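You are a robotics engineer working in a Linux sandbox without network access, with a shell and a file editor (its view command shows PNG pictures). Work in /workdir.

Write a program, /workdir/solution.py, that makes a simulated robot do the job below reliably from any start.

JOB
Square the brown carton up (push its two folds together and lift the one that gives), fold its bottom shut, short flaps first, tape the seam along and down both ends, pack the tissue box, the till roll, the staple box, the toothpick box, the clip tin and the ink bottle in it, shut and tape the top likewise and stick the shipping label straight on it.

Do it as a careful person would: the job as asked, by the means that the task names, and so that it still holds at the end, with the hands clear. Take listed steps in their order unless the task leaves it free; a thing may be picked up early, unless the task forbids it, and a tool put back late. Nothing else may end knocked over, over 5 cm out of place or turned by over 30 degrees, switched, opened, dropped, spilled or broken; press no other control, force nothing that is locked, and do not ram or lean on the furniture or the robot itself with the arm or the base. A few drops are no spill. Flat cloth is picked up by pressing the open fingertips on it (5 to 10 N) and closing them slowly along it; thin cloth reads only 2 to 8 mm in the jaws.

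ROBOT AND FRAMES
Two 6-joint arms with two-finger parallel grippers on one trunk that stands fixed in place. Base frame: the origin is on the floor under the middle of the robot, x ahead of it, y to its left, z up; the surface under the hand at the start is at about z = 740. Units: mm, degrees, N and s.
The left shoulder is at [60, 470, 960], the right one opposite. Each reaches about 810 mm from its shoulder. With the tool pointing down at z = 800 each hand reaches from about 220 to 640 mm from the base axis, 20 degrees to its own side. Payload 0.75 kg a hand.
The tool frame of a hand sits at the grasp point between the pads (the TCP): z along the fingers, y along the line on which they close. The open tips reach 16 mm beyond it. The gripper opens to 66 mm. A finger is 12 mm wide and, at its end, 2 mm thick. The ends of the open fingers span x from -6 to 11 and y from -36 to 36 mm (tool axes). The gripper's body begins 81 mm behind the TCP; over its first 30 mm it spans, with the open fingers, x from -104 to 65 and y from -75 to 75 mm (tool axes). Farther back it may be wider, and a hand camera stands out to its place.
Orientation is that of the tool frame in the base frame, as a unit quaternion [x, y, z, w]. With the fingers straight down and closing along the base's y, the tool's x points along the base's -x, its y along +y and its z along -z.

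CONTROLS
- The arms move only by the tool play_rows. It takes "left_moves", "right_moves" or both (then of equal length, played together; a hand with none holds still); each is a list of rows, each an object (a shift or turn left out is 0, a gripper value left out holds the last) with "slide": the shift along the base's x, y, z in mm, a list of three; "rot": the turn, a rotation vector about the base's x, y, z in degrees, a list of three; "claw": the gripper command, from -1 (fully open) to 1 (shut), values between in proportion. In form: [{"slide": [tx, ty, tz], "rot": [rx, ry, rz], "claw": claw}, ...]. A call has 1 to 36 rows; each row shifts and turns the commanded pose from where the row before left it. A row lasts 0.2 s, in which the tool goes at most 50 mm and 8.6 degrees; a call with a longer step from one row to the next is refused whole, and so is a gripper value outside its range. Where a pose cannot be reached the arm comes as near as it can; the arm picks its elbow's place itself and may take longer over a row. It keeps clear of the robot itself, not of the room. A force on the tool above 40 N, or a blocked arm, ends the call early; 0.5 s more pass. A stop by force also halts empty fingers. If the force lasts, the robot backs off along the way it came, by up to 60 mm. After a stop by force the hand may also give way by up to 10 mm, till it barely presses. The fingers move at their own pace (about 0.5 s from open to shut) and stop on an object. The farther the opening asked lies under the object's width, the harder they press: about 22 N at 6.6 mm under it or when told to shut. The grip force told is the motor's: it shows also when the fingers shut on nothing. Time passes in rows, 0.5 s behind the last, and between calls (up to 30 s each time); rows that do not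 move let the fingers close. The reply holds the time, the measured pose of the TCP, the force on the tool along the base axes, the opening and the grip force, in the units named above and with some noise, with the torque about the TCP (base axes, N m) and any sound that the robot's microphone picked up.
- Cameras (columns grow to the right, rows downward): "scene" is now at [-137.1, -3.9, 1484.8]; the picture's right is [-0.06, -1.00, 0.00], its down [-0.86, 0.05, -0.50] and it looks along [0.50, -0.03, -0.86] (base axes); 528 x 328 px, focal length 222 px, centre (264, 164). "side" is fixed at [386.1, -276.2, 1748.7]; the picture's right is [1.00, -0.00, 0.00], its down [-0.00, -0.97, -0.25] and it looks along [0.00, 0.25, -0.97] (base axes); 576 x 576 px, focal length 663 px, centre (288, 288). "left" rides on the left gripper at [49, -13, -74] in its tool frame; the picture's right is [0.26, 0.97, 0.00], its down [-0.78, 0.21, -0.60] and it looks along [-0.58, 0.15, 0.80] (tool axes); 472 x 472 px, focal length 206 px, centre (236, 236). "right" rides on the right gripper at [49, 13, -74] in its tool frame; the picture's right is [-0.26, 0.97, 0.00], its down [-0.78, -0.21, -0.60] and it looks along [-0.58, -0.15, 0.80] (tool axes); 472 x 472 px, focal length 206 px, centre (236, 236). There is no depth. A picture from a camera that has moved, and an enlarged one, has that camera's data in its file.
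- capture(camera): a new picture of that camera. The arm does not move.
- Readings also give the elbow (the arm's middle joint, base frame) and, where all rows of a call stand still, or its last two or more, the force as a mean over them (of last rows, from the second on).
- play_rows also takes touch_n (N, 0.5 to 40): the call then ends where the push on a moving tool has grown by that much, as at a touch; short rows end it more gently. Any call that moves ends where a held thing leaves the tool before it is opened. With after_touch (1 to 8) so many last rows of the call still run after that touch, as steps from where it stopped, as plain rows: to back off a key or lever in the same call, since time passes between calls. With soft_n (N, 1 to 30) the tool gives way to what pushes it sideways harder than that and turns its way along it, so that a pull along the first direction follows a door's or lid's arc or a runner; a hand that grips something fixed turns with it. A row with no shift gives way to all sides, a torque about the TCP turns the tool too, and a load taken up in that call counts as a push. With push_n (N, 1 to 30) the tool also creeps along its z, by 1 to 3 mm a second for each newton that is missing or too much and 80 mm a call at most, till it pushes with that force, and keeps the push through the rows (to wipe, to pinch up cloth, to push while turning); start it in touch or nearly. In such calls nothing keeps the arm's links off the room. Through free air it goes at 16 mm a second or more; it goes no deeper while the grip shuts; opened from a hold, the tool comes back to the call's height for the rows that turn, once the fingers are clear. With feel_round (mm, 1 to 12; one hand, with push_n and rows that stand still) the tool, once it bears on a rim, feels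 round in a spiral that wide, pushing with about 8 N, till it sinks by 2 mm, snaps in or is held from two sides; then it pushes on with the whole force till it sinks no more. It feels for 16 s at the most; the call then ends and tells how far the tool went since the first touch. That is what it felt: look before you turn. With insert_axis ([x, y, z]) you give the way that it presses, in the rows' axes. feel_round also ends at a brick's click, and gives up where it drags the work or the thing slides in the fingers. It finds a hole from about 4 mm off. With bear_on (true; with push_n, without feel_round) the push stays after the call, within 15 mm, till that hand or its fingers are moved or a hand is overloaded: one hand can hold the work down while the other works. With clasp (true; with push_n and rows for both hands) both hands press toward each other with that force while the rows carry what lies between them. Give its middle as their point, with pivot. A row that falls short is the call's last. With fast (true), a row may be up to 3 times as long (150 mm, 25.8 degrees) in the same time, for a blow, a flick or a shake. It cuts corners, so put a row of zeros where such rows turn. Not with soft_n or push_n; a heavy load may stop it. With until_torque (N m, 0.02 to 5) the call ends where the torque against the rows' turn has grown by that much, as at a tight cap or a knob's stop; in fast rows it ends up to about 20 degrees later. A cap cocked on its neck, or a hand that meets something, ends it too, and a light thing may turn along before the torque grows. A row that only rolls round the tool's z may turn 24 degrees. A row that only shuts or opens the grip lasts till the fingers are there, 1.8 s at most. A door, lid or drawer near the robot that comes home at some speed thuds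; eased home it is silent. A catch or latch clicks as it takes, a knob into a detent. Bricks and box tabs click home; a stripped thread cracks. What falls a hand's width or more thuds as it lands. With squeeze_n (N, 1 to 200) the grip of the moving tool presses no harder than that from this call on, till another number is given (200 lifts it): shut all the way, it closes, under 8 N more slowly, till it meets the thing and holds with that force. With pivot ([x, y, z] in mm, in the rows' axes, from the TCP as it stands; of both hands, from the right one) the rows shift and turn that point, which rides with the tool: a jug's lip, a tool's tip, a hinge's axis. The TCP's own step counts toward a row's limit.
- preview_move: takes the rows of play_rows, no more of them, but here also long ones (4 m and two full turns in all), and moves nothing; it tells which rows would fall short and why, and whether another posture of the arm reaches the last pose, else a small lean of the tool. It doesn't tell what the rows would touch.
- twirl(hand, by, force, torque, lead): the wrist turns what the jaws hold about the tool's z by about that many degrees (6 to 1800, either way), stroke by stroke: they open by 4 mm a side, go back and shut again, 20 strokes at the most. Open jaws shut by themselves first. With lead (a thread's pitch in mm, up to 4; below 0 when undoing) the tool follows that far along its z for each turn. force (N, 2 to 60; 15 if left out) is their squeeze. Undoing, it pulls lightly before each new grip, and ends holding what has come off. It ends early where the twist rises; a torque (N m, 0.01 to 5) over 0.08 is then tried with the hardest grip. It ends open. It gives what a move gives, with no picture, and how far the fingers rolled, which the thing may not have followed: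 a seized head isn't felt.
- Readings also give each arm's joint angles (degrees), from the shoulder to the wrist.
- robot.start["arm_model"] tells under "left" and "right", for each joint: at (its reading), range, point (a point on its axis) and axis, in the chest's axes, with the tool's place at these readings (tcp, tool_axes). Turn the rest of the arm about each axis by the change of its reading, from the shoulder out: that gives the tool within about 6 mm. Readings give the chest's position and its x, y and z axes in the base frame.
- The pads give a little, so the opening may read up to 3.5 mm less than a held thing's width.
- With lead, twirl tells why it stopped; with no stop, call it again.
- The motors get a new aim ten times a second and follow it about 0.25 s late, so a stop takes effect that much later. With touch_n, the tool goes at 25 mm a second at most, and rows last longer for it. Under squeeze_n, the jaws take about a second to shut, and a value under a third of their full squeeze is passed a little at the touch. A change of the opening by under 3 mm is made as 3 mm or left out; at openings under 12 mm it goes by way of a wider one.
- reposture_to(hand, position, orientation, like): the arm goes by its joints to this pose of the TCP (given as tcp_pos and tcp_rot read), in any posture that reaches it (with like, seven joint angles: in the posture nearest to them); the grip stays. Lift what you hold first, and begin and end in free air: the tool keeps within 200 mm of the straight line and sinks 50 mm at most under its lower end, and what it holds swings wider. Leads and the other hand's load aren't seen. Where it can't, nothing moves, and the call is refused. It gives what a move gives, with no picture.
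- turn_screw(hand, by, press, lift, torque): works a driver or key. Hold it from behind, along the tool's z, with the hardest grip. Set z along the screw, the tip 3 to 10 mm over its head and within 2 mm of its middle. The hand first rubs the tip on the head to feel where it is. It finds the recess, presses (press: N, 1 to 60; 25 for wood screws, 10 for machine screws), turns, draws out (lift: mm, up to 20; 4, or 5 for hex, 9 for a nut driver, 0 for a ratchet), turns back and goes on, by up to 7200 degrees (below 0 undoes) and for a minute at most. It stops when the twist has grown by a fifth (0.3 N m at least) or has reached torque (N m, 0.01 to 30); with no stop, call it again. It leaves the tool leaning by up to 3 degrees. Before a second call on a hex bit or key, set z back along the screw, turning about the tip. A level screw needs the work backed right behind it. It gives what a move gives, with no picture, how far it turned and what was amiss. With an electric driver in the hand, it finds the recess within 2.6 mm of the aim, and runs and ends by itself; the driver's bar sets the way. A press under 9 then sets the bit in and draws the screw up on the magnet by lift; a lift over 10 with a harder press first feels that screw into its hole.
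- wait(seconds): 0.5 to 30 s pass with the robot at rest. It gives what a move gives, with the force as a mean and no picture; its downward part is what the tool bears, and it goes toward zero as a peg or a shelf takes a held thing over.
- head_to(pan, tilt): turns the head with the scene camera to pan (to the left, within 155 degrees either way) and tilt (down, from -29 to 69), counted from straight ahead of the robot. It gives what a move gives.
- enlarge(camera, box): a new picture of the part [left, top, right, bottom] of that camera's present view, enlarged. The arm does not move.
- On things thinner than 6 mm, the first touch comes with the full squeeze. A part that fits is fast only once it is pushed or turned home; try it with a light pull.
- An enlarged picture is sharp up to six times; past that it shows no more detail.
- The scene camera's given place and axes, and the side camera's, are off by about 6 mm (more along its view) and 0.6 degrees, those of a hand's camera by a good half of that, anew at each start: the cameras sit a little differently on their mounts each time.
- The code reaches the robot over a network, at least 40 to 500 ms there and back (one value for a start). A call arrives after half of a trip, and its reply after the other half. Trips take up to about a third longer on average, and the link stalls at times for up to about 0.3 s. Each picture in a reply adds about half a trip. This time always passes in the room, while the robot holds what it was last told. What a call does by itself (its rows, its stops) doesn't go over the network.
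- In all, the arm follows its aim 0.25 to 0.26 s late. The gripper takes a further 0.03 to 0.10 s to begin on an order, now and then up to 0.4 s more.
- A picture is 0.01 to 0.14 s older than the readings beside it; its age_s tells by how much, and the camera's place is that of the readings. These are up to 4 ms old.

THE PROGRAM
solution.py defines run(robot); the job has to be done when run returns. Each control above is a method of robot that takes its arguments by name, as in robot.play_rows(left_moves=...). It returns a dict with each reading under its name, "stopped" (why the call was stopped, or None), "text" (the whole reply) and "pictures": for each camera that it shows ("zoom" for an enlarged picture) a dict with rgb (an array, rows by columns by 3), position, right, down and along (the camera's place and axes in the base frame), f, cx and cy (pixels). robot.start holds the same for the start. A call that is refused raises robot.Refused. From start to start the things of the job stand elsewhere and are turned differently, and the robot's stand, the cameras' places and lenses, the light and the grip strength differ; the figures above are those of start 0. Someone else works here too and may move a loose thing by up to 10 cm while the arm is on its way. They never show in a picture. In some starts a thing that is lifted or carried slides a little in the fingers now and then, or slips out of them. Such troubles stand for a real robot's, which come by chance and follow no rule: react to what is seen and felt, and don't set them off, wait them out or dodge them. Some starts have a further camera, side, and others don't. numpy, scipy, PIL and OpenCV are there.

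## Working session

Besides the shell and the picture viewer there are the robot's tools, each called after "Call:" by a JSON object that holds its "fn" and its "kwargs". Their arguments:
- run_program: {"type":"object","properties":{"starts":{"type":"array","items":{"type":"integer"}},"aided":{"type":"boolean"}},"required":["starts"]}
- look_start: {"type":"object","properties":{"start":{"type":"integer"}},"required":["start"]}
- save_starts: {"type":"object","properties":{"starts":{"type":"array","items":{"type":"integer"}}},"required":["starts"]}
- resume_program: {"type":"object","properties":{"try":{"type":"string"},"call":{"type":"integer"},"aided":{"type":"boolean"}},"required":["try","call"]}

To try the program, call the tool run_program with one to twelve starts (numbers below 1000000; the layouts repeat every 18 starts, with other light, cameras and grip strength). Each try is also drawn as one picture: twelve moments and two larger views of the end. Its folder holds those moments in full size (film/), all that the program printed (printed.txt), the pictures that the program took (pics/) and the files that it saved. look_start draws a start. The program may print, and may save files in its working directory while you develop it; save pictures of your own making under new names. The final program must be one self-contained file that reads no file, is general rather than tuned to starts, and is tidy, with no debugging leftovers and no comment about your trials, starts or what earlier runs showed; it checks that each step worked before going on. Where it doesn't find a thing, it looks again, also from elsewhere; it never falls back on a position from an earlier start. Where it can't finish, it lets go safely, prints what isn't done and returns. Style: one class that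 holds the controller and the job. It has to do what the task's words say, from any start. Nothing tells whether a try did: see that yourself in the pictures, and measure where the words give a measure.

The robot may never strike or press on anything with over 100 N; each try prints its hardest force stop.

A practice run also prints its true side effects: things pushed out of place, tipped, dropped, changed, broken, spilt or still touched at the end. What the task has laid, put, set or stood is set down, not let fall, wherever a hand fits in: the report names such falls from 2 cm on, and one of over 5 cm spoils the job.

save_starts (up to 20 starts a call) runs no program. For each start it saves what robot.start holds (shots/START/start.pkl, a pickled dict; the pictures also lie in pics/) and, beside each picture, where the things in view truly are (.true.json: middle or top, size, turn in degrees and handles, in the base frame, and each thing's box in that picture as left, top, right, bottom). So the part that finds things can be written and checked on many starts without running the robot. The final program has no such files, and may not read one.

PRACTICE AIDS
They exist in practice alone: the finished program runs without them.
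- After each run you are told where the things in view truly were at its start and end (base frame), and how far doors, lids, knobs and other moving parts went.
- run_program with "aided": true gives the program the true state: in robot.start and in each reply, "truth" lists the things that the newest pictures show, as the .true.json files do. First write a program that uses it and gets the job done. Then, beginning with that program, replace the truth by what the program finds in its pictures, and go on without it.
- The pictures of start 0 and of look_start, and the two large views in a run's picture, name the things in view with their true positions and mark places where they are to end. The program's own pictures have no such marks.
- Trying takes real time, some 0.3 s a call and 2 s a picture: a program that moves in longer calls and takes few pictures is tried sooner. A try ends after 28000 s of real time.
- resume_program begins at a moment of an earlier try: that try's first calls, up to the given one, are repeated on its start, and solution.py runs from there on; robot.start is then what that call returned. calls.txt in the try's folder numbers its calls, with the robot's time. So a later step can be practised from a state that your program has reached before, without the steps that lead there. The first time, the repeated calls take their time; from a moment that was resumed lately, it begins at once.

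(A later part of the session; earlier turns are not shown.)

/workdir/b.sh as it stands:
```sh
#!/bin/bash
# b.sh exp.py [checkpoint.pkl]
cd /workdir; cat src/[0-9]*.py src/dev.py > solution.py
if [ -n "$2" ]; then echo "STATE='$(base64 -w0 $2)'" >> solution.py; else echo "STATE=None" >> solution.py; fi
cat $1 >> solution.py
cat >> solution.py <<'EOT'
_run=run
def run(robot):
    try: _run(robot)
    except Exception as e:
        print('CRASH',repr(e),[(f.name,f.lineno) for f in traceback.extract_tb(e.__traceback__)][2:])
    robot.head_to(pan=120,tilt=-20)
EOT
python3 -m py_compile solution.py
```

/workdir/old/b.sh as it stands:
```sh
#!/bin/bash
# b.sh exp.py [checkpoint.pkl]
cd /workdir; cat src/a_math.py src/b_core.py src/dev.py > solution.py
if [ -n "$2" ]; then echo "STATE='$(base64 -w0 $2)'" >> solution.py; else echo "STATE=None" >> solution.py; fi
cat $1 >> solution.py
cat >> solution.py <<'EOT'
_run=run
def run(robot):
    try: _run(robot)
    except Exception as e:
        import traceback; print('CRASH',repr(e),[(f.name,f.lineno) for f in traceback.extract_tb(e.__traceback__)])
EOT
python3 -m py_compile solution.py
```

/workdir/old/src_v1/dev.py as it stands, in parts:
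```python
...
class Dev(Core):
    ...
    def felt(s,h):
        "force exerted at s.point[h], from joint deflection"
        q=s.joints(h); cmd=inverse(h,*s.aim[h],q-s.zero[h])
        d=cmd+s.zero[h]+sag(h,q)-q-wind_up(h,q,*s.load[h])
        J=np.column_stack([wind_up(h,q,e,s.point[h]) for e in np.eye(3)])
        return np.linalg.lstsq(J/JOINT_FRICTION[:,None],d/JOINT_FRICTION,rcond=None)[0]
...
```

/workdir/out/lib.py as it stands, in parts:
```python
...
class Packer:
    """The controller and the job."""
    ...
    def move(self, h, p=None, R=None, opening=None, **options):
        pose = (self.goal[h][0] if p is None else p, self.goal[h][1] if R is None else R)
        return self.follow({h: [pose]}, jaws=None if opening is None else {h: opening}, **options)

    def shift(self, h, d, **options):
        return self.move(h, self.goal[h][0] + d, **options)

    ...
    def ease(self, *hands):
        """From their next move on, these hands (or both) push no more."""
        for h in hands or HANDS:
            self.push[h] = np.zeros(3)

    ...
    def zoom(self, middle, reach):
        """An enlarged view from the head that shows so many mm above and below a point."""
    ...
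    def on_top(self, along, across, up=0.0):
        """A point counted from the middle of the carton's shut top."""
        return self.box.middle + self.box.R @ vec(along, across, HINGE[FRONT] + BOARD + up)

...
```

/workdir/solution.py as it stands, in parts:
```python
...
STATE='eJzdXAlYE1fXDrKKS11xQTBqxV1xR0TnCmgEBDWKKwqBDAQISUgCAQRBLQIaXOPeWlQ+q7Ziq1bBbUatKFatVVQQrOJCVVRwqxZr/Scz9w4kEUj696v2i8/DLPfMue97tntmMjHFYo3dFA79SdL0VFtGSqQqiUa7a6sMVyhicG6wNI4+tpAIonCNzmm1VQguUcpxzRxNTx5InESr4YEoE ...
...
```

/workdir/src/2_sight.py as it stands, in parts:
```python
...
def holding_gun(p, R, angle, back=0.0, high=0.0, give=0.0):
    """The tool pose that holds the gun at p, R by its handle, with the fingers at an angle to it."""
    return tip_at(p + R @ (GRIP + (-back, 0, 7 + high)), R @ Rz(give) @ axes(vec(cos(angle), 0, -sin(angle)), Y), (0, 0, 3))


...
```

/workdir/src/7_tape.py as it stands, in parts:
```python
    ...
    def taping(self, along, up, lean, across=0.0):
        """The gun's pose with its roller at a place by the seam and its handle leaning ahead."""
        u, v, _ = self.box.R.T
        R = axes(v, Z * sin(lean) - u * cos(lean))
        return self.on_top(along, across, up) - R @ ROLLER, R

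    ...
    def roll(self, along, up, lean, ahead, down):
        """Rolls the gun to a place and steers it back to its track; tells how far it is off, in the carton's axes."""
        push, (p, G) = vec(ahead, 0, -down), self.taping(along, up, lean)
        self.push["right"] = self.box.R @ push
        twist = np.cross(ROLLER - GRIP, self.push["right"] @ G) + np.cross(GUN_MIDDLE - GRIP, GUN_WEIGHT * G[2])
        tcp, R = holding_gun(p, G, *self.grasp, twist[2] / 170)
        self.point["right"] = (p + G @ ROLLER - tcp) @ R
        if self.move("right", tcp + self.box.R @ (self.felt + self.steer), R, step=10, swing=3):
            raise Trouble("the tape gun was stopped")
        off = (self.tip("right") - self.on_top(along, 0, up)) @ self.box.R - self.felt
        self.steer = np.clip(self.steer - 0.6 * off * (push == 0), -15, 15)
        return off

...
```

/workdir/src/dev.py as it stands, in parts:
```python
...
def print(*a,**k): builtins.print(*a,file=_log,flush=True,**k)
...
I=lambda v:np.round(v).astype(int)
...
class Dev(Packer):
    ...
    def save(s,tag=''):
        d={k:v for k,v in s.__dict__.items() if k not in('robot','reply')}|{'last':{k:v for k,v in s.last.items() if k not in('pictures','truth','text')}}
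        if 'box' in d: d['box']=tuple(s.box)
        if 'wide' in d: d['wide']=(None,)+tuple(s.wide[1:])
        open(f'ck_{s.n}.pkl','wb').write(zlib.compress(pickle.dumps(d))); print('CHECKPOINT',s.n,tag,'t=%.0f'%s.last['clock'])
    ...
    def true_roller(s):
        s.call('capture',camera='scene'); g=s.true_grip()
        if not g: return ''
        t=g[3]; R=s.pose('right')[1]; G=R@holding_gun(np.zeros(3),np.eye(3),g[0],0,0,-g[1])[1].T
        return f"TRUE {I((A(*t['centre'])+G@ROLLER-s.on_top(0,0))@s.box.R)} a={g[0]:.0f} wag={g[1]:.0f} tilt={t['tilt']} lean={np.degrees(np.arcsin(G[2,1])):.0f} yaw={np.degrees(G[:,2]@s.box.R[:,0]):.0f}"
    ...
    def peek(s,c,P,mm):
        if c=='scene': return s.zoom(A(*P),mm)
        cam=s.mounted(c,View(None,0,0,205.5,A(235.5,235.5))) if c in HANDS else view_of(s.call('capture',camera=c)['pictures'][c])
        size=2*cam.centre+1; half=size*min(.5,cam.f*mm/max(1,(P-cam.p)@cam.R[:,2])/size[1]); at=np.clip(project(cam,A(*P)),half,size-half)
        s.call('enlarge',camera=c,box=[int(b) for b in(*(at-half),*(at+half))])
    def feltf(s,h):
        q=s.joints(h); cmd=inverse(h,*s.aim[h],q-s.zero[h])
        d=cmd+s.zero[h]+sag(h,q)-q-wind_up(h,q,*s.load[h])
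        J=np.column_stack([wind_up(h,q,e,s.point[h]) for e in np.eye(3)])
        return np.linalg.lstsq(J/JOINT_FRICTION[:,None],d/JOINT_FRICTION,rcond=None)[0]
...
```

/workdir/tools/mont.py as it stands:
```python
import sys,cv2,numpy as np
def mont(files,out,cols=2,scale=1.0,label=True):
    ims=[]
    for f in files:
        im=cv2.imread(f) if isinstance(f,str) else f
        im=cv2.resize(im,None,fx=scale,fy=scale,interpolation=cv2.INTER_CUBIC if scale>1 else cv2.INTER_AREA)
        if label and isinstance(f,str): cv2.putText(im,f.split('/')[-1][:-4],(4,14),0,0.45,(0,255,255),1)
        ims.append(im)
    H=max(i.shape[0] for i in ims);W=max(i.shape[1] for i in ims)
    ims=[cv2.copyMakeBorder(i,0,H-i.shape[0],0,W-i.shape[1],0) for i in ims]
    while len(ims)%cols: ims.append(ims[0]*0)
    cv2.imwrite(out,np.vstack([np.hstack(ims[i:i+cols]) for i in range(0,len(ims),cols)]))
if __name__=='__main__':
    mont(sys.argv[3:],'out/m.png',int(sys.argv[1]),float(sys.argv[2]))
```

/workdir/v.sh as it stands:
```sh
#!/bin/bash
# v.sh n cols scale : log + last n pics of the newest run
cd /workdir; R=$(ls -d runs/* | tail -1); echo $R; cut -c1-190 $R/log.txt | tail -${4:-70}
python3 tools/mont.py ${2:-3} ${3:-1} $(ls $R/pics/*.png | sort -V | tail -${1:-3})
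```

Call:
{"fn": "resume_program", "kwargs": {"try": "075_start10", "call": 257, "aided": true}}

```text
start 10: the program ran to its end; ended at 532 s after 45 calls; force stops 0; side effects: tc carton back bottom is still touched; tc carton front bottom is still touched; tc gun is still touched; picture: runs/076_start10/film.png
truly, at the start (base frame, mm): tissue box middle [453.0, 236.0, 768.0], turned 7.0 degrees; brown carton inside top [436.0, -119.0, 823.0], turned -101.0 degrees; till roll middle [473.0, 81.0, 776.0], turned -83.0 degrees; staple box middle [357.0, 224.0, 761.0], turned 7.0 degrees; toothpick box middle [377.0, 69.0, 763.0], turned 7.0 degrees; clip tin middle [367.0, 146.0, 762.0], turned -83.0 degrees; ink bottle middle [463.0, 159.0, 779.0], turned -83.0 degrees; shipping label middle [577.0, 173.0, 823.0], turned -83.0 degrees; brown carton left bottom flap middle [399.0, -86.0, 748.0], turned to 0.0 degrees (shut 90.0, open 0.0); brown carton front bottom flap middle [390.0, -110.0, 742.0], turned to 0.0 degrees (shut 90.0, open 0.0); goods board middle [498.0, 163.0, 744.0], turned -83.0 degrees; brown carton left wall middle [485.0, -103.0, 748.0], turned to 2.0 degrees (shut 90.0, open 0.0); brown carton back bottom flap middle [359.0, -267.0, 751.0], turned to 0.0 degrees (shut 90.0, open 0.0); brown carton back wall middle [449.0, -285.0, 751.0], turned to 178.0 degrees (shut 90.0, open 0.0); label feeder middle [603.0, 176.0, 785.0], turned -83.0 degrees; brown carton left top flap middle [570.0, -120.0, 748.0], turned to 0.0 degrees (shut 90.0, open 0.0)
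truly, at the end (base frame, mm): brown carton middle [290.0, -169.0, 871.0], turned -97.0 degrees; tissue box middle [453.0, 238.0, 768.0], turned 7.0 degrees; brown carton inside top [371.0, -179.0, 916.0], turned -97.0 degrees; till roll middle [472.0, 83.0, 776.0], turned -83.0 degrees; staple box middle [357.0, 227.0, 761.0], turned 7.0 degrees; toothpick box middle [375.0, 72.0, 763.0], turned 7.0 degrees; clip tin middle [366.0, 150.0, 762.0], turned -83.0 degrees; ink bottle middle [462.0, 161.0, 779.0], turned -83.0 degrees; shipping label middle [577.0, 174.0, 823.0], turned -83.0 degrees; brown carton left bottom flap middle [381.0, -112.0, 918.0], turned to 90.0 degrees (shut 90.0, open 0.0); brown carton left wall middle [385.0, -72.0, 871.0], turned to 91.2 degrees (shut 90.0, open 0.0); brown carton back bottom flap middle [413.0, -181.0, 922.0], turned to 90.3 degrees (shut 90.0, open 0.0); brown carton front bottom flap middle [330.0, -174.0, 922.0], turned to 90.3 degrees (shut 90.0, open 0.0); red tape gun middle [343.0, -341.0, 1063.0], turned 84.0 degrees; brown carton back wall middle [453.0, -186.0, 871.0], turned to 88.8 degrees (shut 90.0, open 0.0); brown carton right bottom flap middle [362.0, -243.0, 918.0], turned to 90.0 degrees (shut 90.0, open 0.0)
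truly, parts that move: brown carton left bottom flap turns from 90 (shut) to 0 (open) degrees: 0 at the start, 0 to 90 on the way, 90 at the end; brown carton front bottom flap turns from 90 (shut) to 0 (open) degrees: 0 at the start, 0 to 90.3 on the way, 90.3 at the end; brown carton left wall turns from 90 (shut) to 0 (open) degrees: 2 at the start, 2 to 91.2 on the way, 91.2 at the end; brown carton back bottom flap turns from 90 (shut) to 0 (open) degrees: 0 at the start, 0 to 90.3 on the way, 90.3 at the end; brown carton back wall turns from 90 (shut) to 0 (open) degrees: 178 at the start, 88.8 to 178 on the way, 88.8 at the end; brown carton left top flap turns from 90 (shut) to 0 (open) degrees: 0 at the start, 0 to 0 on the way, 0 at the end; brown carton right bottom flap turns from 90 (shut) to 0 (open) degrees: 90 at the start, 90 to 90 on the way, 90 at the end; brown carton right wall turns from 90 (shut) to 0 (open) degrees: 91.2 at the start, 91.2 to 91.2 on the way, 91.2 at the end
```

```bash
cd /workdir && R=$(ls -d runs/* | tail -1); cut -c1-170 $R/log.txt; python3 tools/mont.py 2 1 $(ls $R/pics/*zoom.png | sort -V | tail -4)
```

```text
grasp [-42.1  13.   -6.7] y 1
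[259] 70 20 20 0 0 off [-1 -2  2] felt [0 0 1] steer [ 1  1 -1] TRUE [57 -2 26] a=-42 wag=2 tilt=90 lean=23 yaw=-0 
[261] 30 20 12 0 0 off [ 2  3 -1] felt [0 0 1] steer [-1 -1 -1] TRUE [21  5 21] a=-42 wag=2 tilt=90 lean=15 yaw=0 
[264] 30 16 12 0 0 off [-1  3  2] felt [0 0 1] steer [ 0 -3 -2] TRUE [20  2 20] a=-43 wag=1 tilt=89 lean=14 yaw=-0 
[266] 30 12 12 0 3 off [ 1 -3 -3] felt [0 0 1] steer [-1 -1 -2] TRUE [24 -1 11] a=-42 wag=1 tilt=90 lean=13 yaw=0 
[268] 30 12 12 0 6 off [ 0 -4 -3] felt [0 0 1] steer [ 0  1 -2] TRUE [22 -3 11] a=-42 wag=2 tilt=90 lean=14 yaw=-0 
[270] 50 12 25 0 6 off [ 1 -3 -3] felt [0 0 1] steer [-1  3 -2] TRUE [49 -2 10] a=-42 wag=1 tilt=90 lean=25 yaw=-1 rip
[ 39 -29 108 -19  57  59]
   [272] HEARD rip, rip
[272] 70 12 38 0 5 off [2 5 1] felt [ 0  0 -2] steer [-2  0 -2] TRUE [72  7 11] a=-42 wag=2 tilt=89 lean=37 yaw=-0 rip, rip
[ 11 -40 123  18  47  26]
[274] 90 12 46 0 4 off [0 4 1] felt [ 0  0 -1] steer [-3 -2 -2] TRUE [90  3 11] a=-43 wag=2 tilt=88 lean=46 yaw=-0 rip
[-15 -43 130  48  55  -4]
CHECKPOINT 276  t=505
[277] 102 12 48 0 3 off [ 1  1 -2] felt [0 0 0] steer [-3 -3 -2] TRUE [100   2  11] a=-42 wag=2 tilt=89 lean=48 yaw=0 
[-24 -42 132  55  62 -13]
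[279] 112 10 52 -1 2 off [-2 -2 -2] felt [0 0 0] steer [-3 -1 -2] TRUE [102  -1  12] a=-42 wag=1 tilt=90 lean=54 yaw=0 
[-36 -39 135  64  70 -23]
[281] 119 3 55 -2 1 off [-10   0   7] felt [0 0 0] steer [-3 -2 -2] TRUE [99  1 20] a=-42 wag=1 tilt=90 lean=60 yaw=0 
[-42 -35 138  70  75 -30]
[283] 120.5 -10 57 -2.5 0 off [-12   0  12] felt [0 0 0] steer [-3 -2 -9] TRUE [94  1 18] a=-42 wag=1 tilt=91 lean=65 yaw=1 
[-45 -32 142  73  77 -36]
[285] 120.5 -35 57 -2.5 0 off [-18   9  23] felt [0 0 0] steer [ -3  -7 -15] TRUE [85  9 11] a=-42 wag=2 tilt=91 lean=69 yaw=2 rip
[-45 -29 146  75  74 -44]
[287] 120.5 -60 57 -2.5 0 off [-22  10  28] felt [0 0 0] steer [ -3 -13 -15] TRUE [74 13 12] a=-42 wag=8 tilt=91 lean=76 yaw=3 
[-47 -25 151  76  73 -52]
CHECKPOINT 289  t=517
[290] 120.5 -60 50 -2.5 0 off [-26   7  30] felt [0 0 0] steer [ -3 -15 -15] TRUE [64  8 12] a=-42 wag=8 tilt=90 lean=70 yaw=3 rip
[292] 120.5 -60 44 -2.5 0 off [-34   1  32] felt [0 0 0] steer [ -3 -15 -15] TRUE [52  2 11] a=-42 wag=8 tilt=90 lean=64 yaw=3 rip
[294] 120.5 -60 39 -2.5 0 off [-41  -2  34] felt [0 0 0] steer [ -3 -14 -15] TRUE [42  1 11] a=-42 wag=8 tilt=90 lean=60 yaw=3 
[296] 120.5 -60 34 -2.5 0 off [-46   0  36] felt [0 0 0] steer [ -3 -14 -15] TRUE [34  3 12] a=-42 wag=8 tilt=90 lean=56 yaw=4 rip
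[298] 120.5 -60 29 -2.5 0 off [-50   1  38] felt [0 0 0] steer [ -3 -15 -15] TRUE [24  2 12] a=-42 wag=9 tilt=91 lean=52 yaw=3 
CHECKPOINT 301  t=528
```

View /workdir/out/m.png

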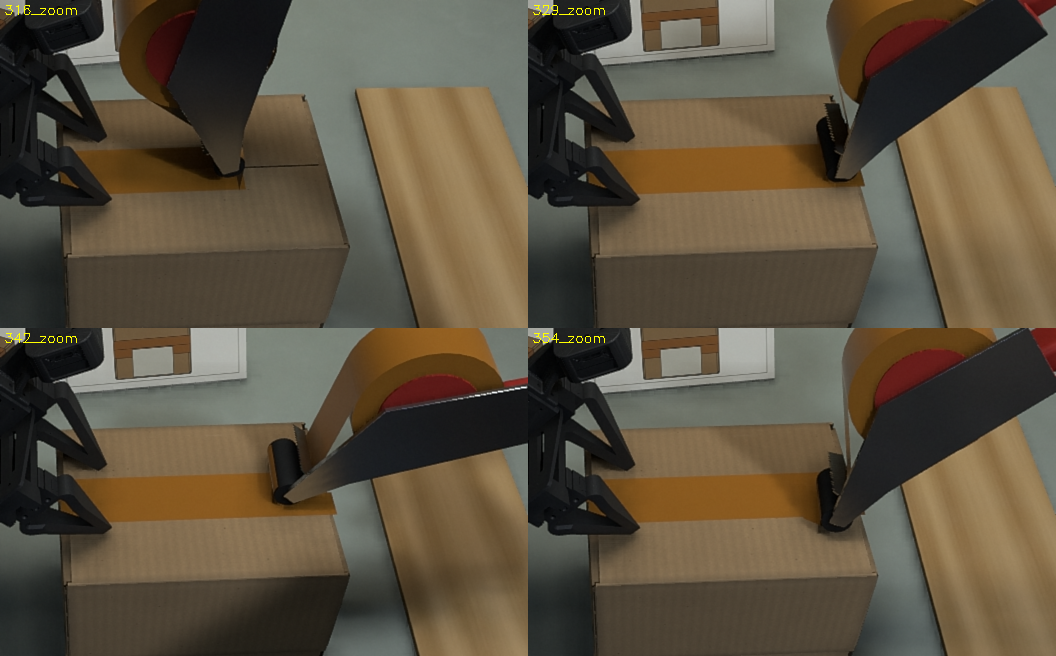

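```bash
cd /workdir && sed -i 's/R, step=10, swing=3):/R, step=5, swing=1.2):/' src/7_tape.py && cat > e.py <<'E'
def look(s): s.zoom(s.on_top(100,0,-20),110)
def run(robot):
    b=Dev(robot,STATE); h='right'; Dev.watch=True
    for st in ((92,12,58,0,3),(104,12,60,0,2),(128,6,60,0,0),(130,-12,60,0,0),(120.5,-12,60,-1,0),(120.5,-12,60,-2.5,0),(120.5,-35,60,-2.5,0),(120.5,-60,58,-2.5,0)):
        b.roll(*st)
        if st[0]==130: look(b)
    look(b); b.save()
    for lean in (50,44,39,34,29):
        b.roll(120.5,-60,lean,-2.5,0)
        if 'snap' in str(b.last['heard']): break
    b.ease(h); b.shift(h,b.box.R@(60,0,10)); look(b); b.shift(h,b.box.R@(40,0,40)); b.save(); b.peek('right',b.on_top(108,0,-30),80)
E
./b.sh e.py runs/076_start10/ck_276.pkl
```

```text
(no output)
```

Call:
{"fn": "resume_program", "kwargs": {"try": "076_start10", "call": 276, "aided": true}}

```text
start 10: the program ran to its end; ended at 543 s after 33 calls; force stops 0; side effects: tc carton back bottom is still touched; tc carton front bottom is still touched; tc gun is still touched; picture: runs/077_start10/film.png
truly, at the start (base frame, mm): tissue box middle [453.0, 236.0, 768.0], turned 7.0 degrees; brown carton inside top [436.0, -119.0, 823.0], turned -101.0 degrees; till roll middle [473.0, 81.0, 776.0], turned -83.0 degrees; staple box middle [357.0, 224.0, 761.0], turned 7.0 degrees; toothpick box middle [377.0, 69.0, 763.0], turned 7.0 degrees; clip tin middle [367.0, 146.0, 762.0], turned -83.0 degrees; ink bottle middle [463.0, 159.0, 779.0], turned -83.0 degrees; shipping label middle [577.0, 173.0, 823.0], turned -83.0 degrees; brown carton left bottom flap middle [399.0, -86.0, 748.0], turned to 0.0 degrees (shut 90.0, open 0.0); brown carton front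 bottom flap middle [390.0, -110.0, 742.0], turned to 0.0 degrees (shut 90.0, open 0.0); goods board middle [498.0, 163.0, 744.0], turned -83.0 degrees; brown carton left wall middle [485.0, -103.0, 748.0], turned to 2.0 degrees (shut 90.0, open 0.0); brown carton back bottom flap middle [359.0, -267.0, 751.0], turned to 0.0 degrees (shut 90.0, open 0.0); brown carton back wall middle [449.0, -285.0, 751.0], turned to 178.0 degrees (shut 90.0, open 0.0); label feeder middle [603.0, 176.0, 785.0], turned -83.0 degrees; brown carton left top flap middle [570.0, -120.0, 748.0], turned to 0.0 degrees (shut 90.0, open 0.0)
truly, at the end (base frame, mm): brown carton middle [292.0, -166.0, 871.0], turned -97.0 degrees; tissue box middle [453.0, 238.0, 768.0], turned 7.0 degrees; brown carton inside top [374.0, -176.0, 916.0], turned -97.0 degrees; till roll middle [472.0, 83.0, 776.0], turned -83.0 degrees; staple box middle [357.0, 227.0, 761.0], turned 7.0 degrees; ink bottle middle [462.0, 161.0, 779.0], turned -83.0 degrees; shipping label middle [577.0, 174.0, 823.0], turned -83.0 degrees; brown carton left bottom flap middle [383.0, -109.0, 918.0], turned to 90.0 degrees (shut 90.0, open 0.0); brown carton left wall middle [387.0, -69.0, 871.0], turned to 91.1 degrees (shut 90.0, open 0.0); brown carton back bottom flap middle [415.0, -178.0, 922.0], turned to 90.3 degrees (shut 90.0, open 0.0); brown carton front bottom flap middle [333.0, -171.0, 922.0], turned to 90.3 degrees (shut 90.0, open 0.0); red tape gun middle [317.0, -411.0, 1061.0], turned 98.0 degrees; brown carton back wall middle [455.0, -183.0, 871.0], turned to 88.9 degrees (shut 90.0, open 0.0); brown carton right bottom flap middle [365.0, -240.0, 918.0], turned to 90.0 degrees (shut 90.0, open 0.0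); brown carton back top flap middle [454.0, -183.0, 780.0], turned to 2.5 degrees (shut 90.0, open 0.0); brown carton right wall middle [361.0, -281.0, 871.0], turned to 91.1 degrees (shut 90.0, open 0.0)
truly, parts that move: brown carton left bottom flap turns from 90 (shut) to 0 (open) degrees: 0 at the start, 0 to 90 on the way, 90 at the end; brown carton front bottom flap turns from 90 (shut) to 0 (open) degrees: 0 at the start, 0 to 90.3 on the way, 90.3 at the end; brown carton left wall turns from 90 (shut) to 0 (open) degrees: 2 at the start, 2 to 91.2 on the way, 91.1 at the end; brown carton back bottom flap turns from 90 (shut) to 0 (open) degrees: 0 at the start, 0 to 90.3 on the way, 90.3 at the end; brown carton back wall turns from 90 (shut) to 0 (open) degrees: 178 at the start, 88.8 to 178 on the way, 88.9 at the end; brown carton left top flap turns from 90 (shut) to 0 (open) degrees: 0 at the start, 0 to 0 on the way, 0 at the end; brown carton right bottom flap turns from 90 (shut) to 0 (open) degrees: 90 at the start, 90 to 90 on the way, 90 at the end; brown carton back top flap turns from 90 (shut) to 0 (open) degrees: 2.5 at the start, 2.5 to 2.5 on the way, 2.5 at the end
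```

```bash
cd /workdir && sed -i 's#pics/\*.png#pics/*${5:-zoom}.png#' v.sh && ./v.sh 4 2 1
```

```text
runs/077_start10
[277] 92 12 58 0 3 off [ 0  2 -2] felt [0 0 0] steer [-3 -3 -2] TRUE [90  1 12] a=-42 wag=2 tilt=90 lean=58 yaw=0 rip
[279] 104 12 60 0 2 off [ 0  0 -5] felt [0 0 0] steer [-3 -3 -2] TRUE [100  -1  11] a=-43 wag=2 tilt=90 lean=61 yaw=-0 
[281] 128 6 60 0 0 off [-5  2  3] felt [0 0 0] steer [ 0 -4 -4] TRUE [116   1  17] a=-42 wag=0 tilt=90 lean=64 yaw=1 
[283] 130 -12 60 0 0 off [0 1 2] felt [0 0 0] steer [ 0 -5 -5] TRUE [122   3  -2] a=-42 wag=0 tilt=90 lean=63 yaw=1 
[286] 120.5 -12 60 -1 0 off [2 8 7] felt [0 0 0] steer [  0 -10  -9] TRUE [115   6   5] a=-43 wag=-0 tilt=90 lean=64 yaw=2 
[288] 120.5 -12 60 -2.5 0 off [3 8 6] felt [0 0 0] steer [  0 -14 -13] TRUE [115   6   4] a=-43 wag=-1 tilt=90 lean=65 yaw=2 
[290] 120.5 -35 60 -2.5 0 off [ 8 20 19] felt [0 0 0] steer [  0 -15 -15] TRUE [114   7   5] a=-45 wag=2 tilt=91 lean=70 yaw=3 
[292] 120.5 -60 58 -2.5 0 off [18 33 24] felt [0 0 0] steer [  0 -15 -15] TRUE [113   9   5] a=-48 wag=7 tilt=93 lean=75 yaw=3 
CHECKPOINT 294  t=524
[295] 120.5 -60 50 -2.5 0 off [19 43 33] felt [0 0 0] steer [  0 -15 -15] TRUE [112  13   3] a=-50 wag=5 tilt=93 lean=64 yaw=3 
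[297] 120.5 -60 44 -2.5 0 off [13 47 43] felt [0 0 0] steer [  0 -15 -15] TRUE [110   9   4] a=-52 wag=3 tilt=92 lean=57 yaw=2 
[299] 120.5 -60 39 -2.5 0 off [12 50 48] felt [0 0 0] steer [  0 -15 -15] TRUE [112   8   3] a=-53 wag=1 tilt=92 lean=50 yaw=2 
[301] 120.5 -60 34 -2.5 0 off [ 8 50 53] felt [0 0 0] steer [  0 -15 -15] TRUE [110   9   5] a=-53 wag=0 tilt=91 lean=44 yaw=2 
[303] 120.5 -60 29 -2.5 0 off [-1 48 59] felt [0 0 0] steer [  0 -15 -15] TRUE [111   7   4] a=-52 wag=-2 tilt=89 lean=37 yaw=1 
   [307] HEARD snap
CHECKPOINT 307  t=540
```

View /workdir/out/m.png

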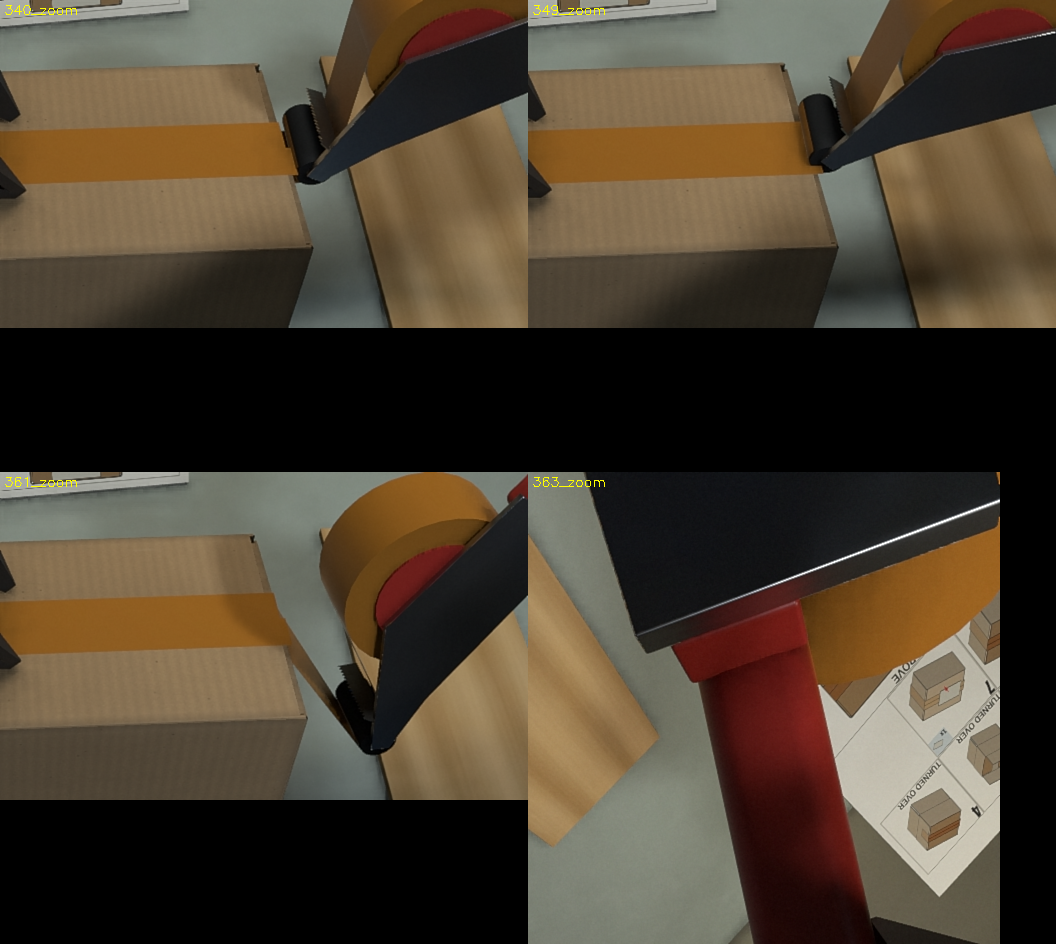

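```bash
cd /workdir && sed -i 's#twist\[2\] / 170#1 + twist[2] / 400#' src/7_tape.py && cat > e.py <<'E'
def look(s): s.zoom(s.on_top(100,0,-20),110)
def run(robot):
    b=Dev(robot,STATE); h='right'; Dev.watch=True; b.steer[:]=(0,-2,0)
    for st in ((92,12,58,0,3),(102,12,60,0,2),(130,6,60,0,0),(132,-22,60,0,0),(120.5,-22,60,-1,0),(120.5,-22,60,-2.5,0),(120.5,-40,60,-2.5,0),(120.5,-60,58,-2.5,0),(140,-60,58,0,0)):
        b.roll(*st)
    look(b); b.save()
    for st in ((125,-25,60,0,0),(120.5,-22,60,-2.5,0),(120.5,-15,60,-2.5,0),(120.5,-9,60,-2.5,0),(120.5,-35,60,-2.5,0),(120.5,-60,58,-2.5,0)):
        b.roll(*st)
    b.save()
    for lean in (50,44,39,34,29):
        b.roll(120.5,-60,lean,-2.5,0)
        if 'snap' in str(b.last['heard']): break
    look(b); b.ease(h); b.shift(h,b.box.R@(60,0,10)); look(b); b.shift(h,b.box.R@(60,0,40)); b.save()
    b.move(h,*holding_gun(*b.taping(220,20,-10,-40),*b.grasp)); b.peek('right',b.on_top(108,0,-30),180)
E
./b.sh e.py runs/076_start10/ck_276.pkl
```

```text
(no output)
```

Call:
{"fn": "resume_program", "kwargs": {"try": "076_start10", "call": 276, "aided": true}}

```text
start 10: the program ran to its end; ended at 553 s after 42 calls; force stops 0; side effects: tc carton back bottom is still touched; tc carton front bottom is still touched; tc gun is still touched; picture: runs/078_start10/film.png
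truly, at the start (base frame, mm): tissue box middle [453.0, 236.0, 768.0], turned 7.0 degrees; brown carton inside top [436.0, -119.0, 823.0], turned -101.0 degrees; till roll middle [473.0, 81.0, 776.0], turned -83.0 degrees; staple box middle [357.0, 224.0, 761.0], turned 7.0 degrees; toothpick box middle [377.0, 69.0, 763.0], turned 7.0 degrees; clip tin middle [367.0, 146.0, 762.0], turned -83.0 degrees; ink bottle middle [463.0, 159.0, 779.0], turned -83.0 degrees; shipping label middle [577.0, 173.0, 823.0], turned -83.0 degrees; brown carton left bottom flap middle [399.0, -86.0, 748.0], turned to 0.0 degrees (shut 90.0, open 0.0); brown carton front bottom flap middle [390.0, -110.0, 742.0], turned to 0.0 degrees (shut 90.0, open 0.0); goods board middle [498.0, 163.0, 744.0], turned -83.0 degrees; brown carton left wall middle [485.0, -103.0, 748.0], turned to 2.0 degrees (shut 90.0, open 0.0); brown carton back bottom flap middle [359.0, -267.0, 751.0], turned to 0.0 degrees (shut 90.0, open 0.0); brown carton back wall middle [449.0, -285.0, 751.0], turned to 178.0 degrees (shut 90.0, open 0.0); label feeder middle [603.0, 176.0, 785.0], turned -83.0 degrees; brown carton left top flap middle [570.0, -120.0, 748.0], turned to 0.0 degrees (shut 90.0, open 0.0)
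truly, at the end (base frame, mm): brown carton middle [290.0, -169.0, 871.0], turned -97.0 degrees; tissue box middle [453.0, 238.0, 768.0], turned 7.0 degrees; brown carton inside top [371.0, -179.0, 916.0], turned -97.0 degrees; till roll middle [472.0, 83.0, 776.0], turned -83.0 degrees; staple box middle [357.0, 227.0, 761.0], turned 7.0 degrees; ink bottle middle [462.0, 161.0, 779.0], turned -83.0 degrees; shipping label middle [577.0, 174.0, 823.0], turned -83.0 degrees; brown carton left bottom flap middle [381.0, -112.0, 918.0], turned to 90.0 degrees (shut 90.0, open 0.0); brown carton left wall middle [385.0, -72.0, 871.0], turned to 91.2 degrees (shut 90.0, open 0.0); brown carton back bottom flap middle [413.0, -181.0, 922.0], turned to 90.3 degrees (shut 90.0, open 0.0); brown carton front bottom flap middle [331.0, -174.0, 922.0], turned to 90.3 degrees (shut 90.0, open 0.0); red tape gun middle [321.0, -323.0, 1073.0], turned -85.0 degrees; brown carton back wall middle [453.0, -186.0, 871.0], turned to 88.8 degrees (shut 90.0, open 0.0); brown carton right bottom flap middle [363.0, -243.0, 918.0], turned to 90.0 degrees (shut 90.0, open 0.0); brown carton back top flap middle [452.0, -186.0, 780.0], turned to 1.6 degrees (shut 90.0, open 0.0); brown carton right wall middle [359.0, -284.0, 871.0], turned to 91.2 degrees (shut 90.0, open 0.0)
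truly, parts that move: brown carton left bottom flap turns from 90 (shut) to 0 (open) degrees: 0 at the start, 0 to 90 on the way, 90 at the end; brown carton front bottom flap turns from 90 (shut) to 0 (open) degrees: 0 at the start, 0 to 90.3 on the way, 90.3 at the end; brown carton left wall turns from 90 (shut) to 0 (open) degrees: 2 at the start, 2 to 91.2 on the way, 91.2 at the end; brown carton back bottom flap turns from 90 (shut) to 0 (open) degrees: 0 at the start, 0 to 90.3 on the way, 90.3 at the end; brown carton back wall turns from 90 (shut) to 0 (open) degrees: 178 at the start, 88.8 to 178 on the way, 88.8 at the end; brown carton left top flap turns from 90 (shut) to 0 (open) degrees: 0 at the start, 0 to 0 on the way, 0 at the end; brown carton right bottom flap turns from 90 (shut) to 0 (open) degrees: 90 at the start, 90 to 90 on the way, 90 at the end; brown carton back top flap turns from 90 (shut) to 0 (open) degrees: 1.6 at the start, 1.6 to 1.6 on the way, 1.6 at the end
```

```bash
cd /workdir && ./v.sh 4 2 1
```

```text
runs/078_start10
[277] 92 12 58 0 3 off [ 6  1 -7] felt [0 0 0] steer [-4 -2  0] TRUE [92  1 11] a=-42 wag=2 tilt=90 lean=58 yaw=-0 
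[279] 102 12 60 0 2 off [ 1 -1 -5] felt [0 0 0] steer [-4 -2  0] TRUE [99 -1 10] a=-42 wag=1 tilt=90 lean=60 yaw=-0 
[281] 130 6 60 0 0 off [-7  4  5] felt [0 0 0] steer [ 0 -4 -3] TRUE [116   5  20] a=-42 wag=1 tilt=90 lean=64 yaw=1 
[283] 132 -22 60 0 0 off [0 2 2] felt [0 0 0] steer [ 0 -6 -4] TRUE [124   1 -13] a=-43 wag=1 tilt=90 lean=63 yaw=1 
[285] 120.5 -22 60 -1 0 off [3 3 3] felt [0 0 0] steer [ 0 -8 -6] TRUE [120   5 -17] a=-42 wag=-1 tilt=90 lean=62 yaw=2 
[287] 120.5 -22 60 -2.5 0 off [1 1 2] felt [0 0 0] steer [ 0 -8 -7] TRUE [120   7 -23] a=-41 wag=-3 tilt=90 lean=60 yaw=3 rip
[289] 120.5 -40 60 -2.5 0 off [-1  0  1] felt [0 0 0] steer [ 0 -8 -8] TRUE [121  10 -45] a=-40 wag=-4 tilt=91 lean=60 yaw=4 
[291] 120.5 -60 58 -2.5 0 off [-2  0  1] felt [0 0 0] steer [ 0 -8 -9] TRUE [121  10 -65] a=-40 wag=-4 tilt=92 lean=58 yaw=4 
[293] 140 -60 58 0 0 off [ 0 -3 -6] felt [0 0 0] steer [ 0 -6 -5] TRUE [144   9 -75] a=-39 wag=-4 tilt=91 lean=57 yaw=4 
CHECKPOINT 295  t=525
[296] 125 -25 60 0 0 off [-1 -2  0] felt [0 0 0] steer [ 1 -5 -6] TRUE [128   9 -34] a=-40 wag=-4 tilt=90 lean=58 yaw=3 
[298] 120.5 -22 60 -2.5 0 off [-2  0  3] felt [0 0 0] steer [ 1 -5 -7] TRUE [122  11 -26] a=-39 wag=-5 tilt=91 lean=60 yaw=4 
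[300] 120.5 -15 60 -2.5 0 off [-2  1  0] felt [0 0 0] steer [ 1 -6 -8] TRUE [121  12 -22] a=-39 wag=-5 tilt=91 lean=60 yaw=4 
[302] 120.5 -9 60 -2.5 0 off [-3  1  0] felt [0 0 0] steer [ 1 -6 -8] TRUE [121  14 -16] a=-39 wag=-5 tilt=91 lean=60 yaw=4 
[304] 120.5 -35 60 -2.5 0 off [-3  0  2] felt [0 0 0] steer [ 1 -6 -9] TRUE [121  14 -40] a=-39 wag=-5 tilt=91 lean=60 yaw=4 
[306] 120.5 -60 58 -2.5 0 off [-3  0  2] felt [0 0 0] steer [  1  -7 -10] TRUE [121  12 -66] a=-39 wag=-5 tilt=92 lean=58 yaw=4 
CHECKPOINT 307  t=537
[308] 120.5 -60 50 -2.5 0 off [-5  1  1] felt [0 0 0] steer [  1  -7 -11] TRUE [120  16 -66] a=-39 wag=-5 tilt=90 lean=50 yaw=4 
   [310] HEARD snap
[310] 120.5 -60 44 -2.5 0 off [-5  2  0] felt [0 0 0] steer [  1  -8 -11] TRUE [122  16 -67] a=-39 wag=-5 tilt=90 lean=44 yaw=5 snap
CHECKPOINT 315  t=547
```

View /workdir/out/m.png

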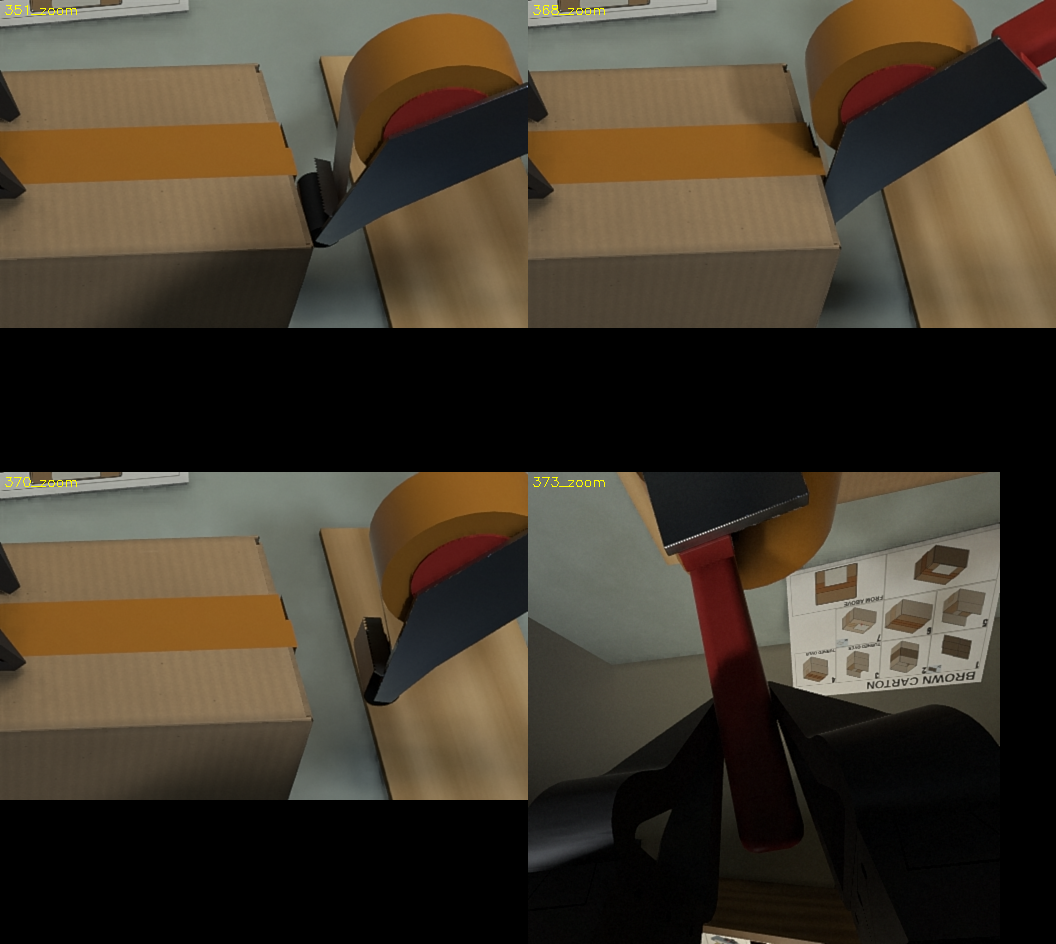

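```bash
cd /workdir && cat > e.py <<'E'
def run(robot):
    b=Dev(robot,STATE); h='right'; b.steer[:]=(0,-2,0)
    R=lambda *a:(Packer.roll(b,*a),{None:'.','rip':'R'}.get(b.last.get('heard'),str(b.last.get('heard'))))[1]
    R(80,12,35,0,4); us=list(range(80,19,-10))
    for v,F in ((0,4),(6,4),(10,4),(14,4),(19,4),(0,4),(-6,4),(-10,4),(-14,4),(-19,4),(0,4),(0,2.5),(0,1.5),(0,.7)):
        b.felt[1]=v; b.felt[2]+=Packer.roll(b,us[0],12,35,0,F)[2]; t=b.true_roller()
        print(v,F,''.join(R(u,12,35,0,F) for u in us[1:]),t[5:18],b.true_roller(),I(b.feltf(h)@b.box.R)); us=us[::-1]
    b.zoom(b.on_top(40,0,0),110)
E
./b.sh e.py runs/076_start10/ck_276.pkl
```

```text
(no output)
```

Call:
{"fn": "resume_program", "kwargs": {"try": "076_start10", "call": 276, "aided": true}}

```text
start 10: the program ran to its end; ended at 652 s after 129 calls; force stops 0; side effects: tc carton back bottom is still touched; tc carton front bottom is still touched; tc gun is still touched; picture: runs/079_start10/film.png
truly, at the start (base frame, mm): tissue box middle [453.0, 236.0, 768.0], turned 7.0 degrees; brown carton inside top [436.0, -119.0, 823.0], turned -101.0 degrees; till roll middle [473.0, 81.0, 776.0], turned -83.0 degrees; staple box middle [357.0, 224.0, 761.0], turned 7.0 degrees; toothpick box middle [377.0, 69.0, 763.0], turned 7.0 degrees; clip tin middle [367.0, 146.0, 762.0], turned -83.0 degrees; ink bottle middle [463.0, 159.0, 779.0], turned -83.0 degrees; shipping label middle [577.0, 173.0, 823.0], turned -83.0 degrees; brown carton left bottom flap middle [399.0, -86.0, 748.0], turned to 0.0 degrees (shut 90.0, open 0.0); brown carton front bottom flap middle [390.0, -110.0, 742.0], turned to 0.0 degrees (shut 90.0, open 0.0); goods board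 middle [498.0, 163.0, 744.0], turned -83.0 degrees; brown carton left wall middle [485.0, -103.0, 748.0], turned to 2.0 degrees (shut 90.0, open 0.0); brown carton back bottom flap middle [359.0, -267.0, 751.0], turned to 0.0 degrees (shut 90.0, open 0.0); brown carton back wall middle [449.0, -285.0, 751.0], turned to 178.0 degrees (shut 90.0, open 0.0); label feeder middle [603.0, 176.0, 785.0], turned -83.0 degrees; brown carton left top flap middle [570.0, -120.0, 748.0], turned to 0.0 degrees (shut 90.0, open 0.0)
truly, at the end (base frame, mm): brown carton middle [290.0, -169.0, 871.0], turned -97.0 degrees; tissue box middle [453.0, 238.0, 768.0], turned 7.0 degrees; brown carton inside top [371.0, -179.0, 916.0], turned -97.0 degrees; till roll middle [472.0, 83.0, 776.0], turned -83.0 degrees; staple box middle [357.0, 227.0, 761.0], turned 7.0 degrees; ink bottle middle [462.0, 161.0, 779.0], turned -83.0 degrees; shipping label middle [577.0, 174.0, 823.0], turned -83.0 degrees; brown carton left bottom flap middle [381.0, -112.0, 918.0], turned to 90.0 degrees (shut 90.0, open 0.0); brown carton left wall middle [385.0, -72.0, 871.0], turned to 91.1 degrees (shut 90.0, open 0.0); brown carton back bottom flap middle [413.0, -181.0, 922.0], turned to 90.3 degrees (shut 90.0, open 0.0); brown carton front bottom flap middle [331.0, -174.0, 922.0], turned to 90.3 degrees (shut 90.0, open 0.0); red tape gun middle [358.0, -295.0, 1085.0], turned 82.0 degrees; brown carton back wall middle [453.0, -186.0, 871.0], turned to 88.9 degrees (shut 90.0, open 0.0); brown carton right bottom flap middle [362.0, -243.0, 918.0], turned to 90.0 degrees (shut 90.0, open 0.0); brown carton left top flap middle [385.0, -72.0, 784.0], turned to 0.0 degrees (shut 90.0, open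 0.0); brown carton back top flap middle [452.0, -186.0, 780.0], turned to 1.4 degrees (shut 90.0, open 0.0)
truly, parts that move: brown carton left bottom flap turns from 90 (shut) to 0 (open) degrees: 0 at the start, 0 to 90 on the way, 90 at the end; brown carton front bottom flap turns from 90 (shut) to 0 (open) degrees: 0 at the start, 0 to 90.3 on the way, 90.3 at the end; brown carton left wall turns from 90 (shut) to 0 (open) degrees: 2 at the start, 2 to 91.2 on the way, 91.1 at the end; brown carton back bottom flap turns from 90 (shut) to 0 (open) degrees: 0 at the start, 0 to 90.3 on the way, 90.3 at the end; brown carton back wall turns from 90 (shut) to 0 (open) degrees: 178 at the start, 88.8 to 178 on the way, 88.9 at the end; brown carton left top flap turns from 90 (shut) to 0 (open) degrees: 0 at the start, 0 to 0 on the way, 0 at the end; brown carton right bottom flap turns from 90 (shut) to 0 (open) degrees: 90 at the start, 90 to 90 on the way, 90 at the end; brown carton back top flap turns from 90 (shut) to 0 (open) degrees: 1.4 at the start, 1.4 to 1.4 on the way, 1.4 at the end
```

```bash
cd /workdir && ./v.sh 1 1 1
```

```text
runs/079_start10
0 4 RR.R.R [74  1 11] a= TRUE [11  1 10] a=-42 wag=2 tilt=90 lean=37 yaw=-0 [-2  2 -6]
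6 4 ...... [ 8  2 11] a= TRUE [72  8 12] a=-42 wag=2 tilt=89 lean=37 yaw=-0 [ 2 -1  0]
   [296] HEARD snap, rip
10 4 ..RR.R [67 12 11] a= TRUE [13  7 10] a=-42 wag=1 tilt=90 lean=36 yaw=-0 [-3  3 -7]
14 4 ...... [ 8  9 11] a= TRUE [70 16 11] a=-42 wag=2 tilt=90 lean=37 yaw=-0 [ 2 -1  0]
19 4 ...... [69 20 11] a= TRUE [11 19 10] a=-42 wag=2 tilt=89 lean=37 yaw=-0 [ 0  0 -3]
0 4 ...... [11 -1 12] a= TRUE [71  2 10] a=-42 wag=1 tilt=89 lean=37 yaw=-0 [ 1 -1 -2]
   [334] HEARD snap, rip
-6 4 snap, ripR.R.R [74 -2 11] a= TRUE [12 -6 10] a=-42 wag=2 tilt=89 lean=37 yaw=-0 [-1  1 -5]
-10 4 ...... [ 11 -12  12] TRUE [ 72 -11  10] a=-42 wag=1 tilt=90 lean=36 yaw=-1 [-1  2 -5]
   [350] HEARD snap, rip
-14 4 RR.R.R [ 72 -12  12] TRUE [ 10 -14  11] a=-42 wag=2 tilt=90 lean=37 yaw=-0 [ 0  0 -3]
-19 4 ...... [ 12 -18  11] TRUE [ 70 -18  12] a=-42 wag=2 tilt=90 lean=37 yaw=-1 [ 3 -2  2]
   [368] HEARD snap, rip
0 4 ..RR.R [68  0 11] a= TRUE [11 -1 10] a=-43 wag=1 tilt=90 lean=36 yaw=-1 [-3  2 -7]
0 2.5 ...... [ 9 -5 11] a= TRUE [71  0 11] a=-42 wag=1 tilt=90 lean=37 yaw=0 [-1  1 -3]
0 1.5 ...... [71 -1 12] a= TRUE [11  0 11] a=-43 wag=1 tilt=90 lean=37 yaw=-0 [ 2 -2  1]
0 0.7 ...... [ 8 -1 11] a= TRUE [70  0 18] a=-42 wag=1 tilt=90 lean=38 yaw=0 [ 0  0 -1]
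```

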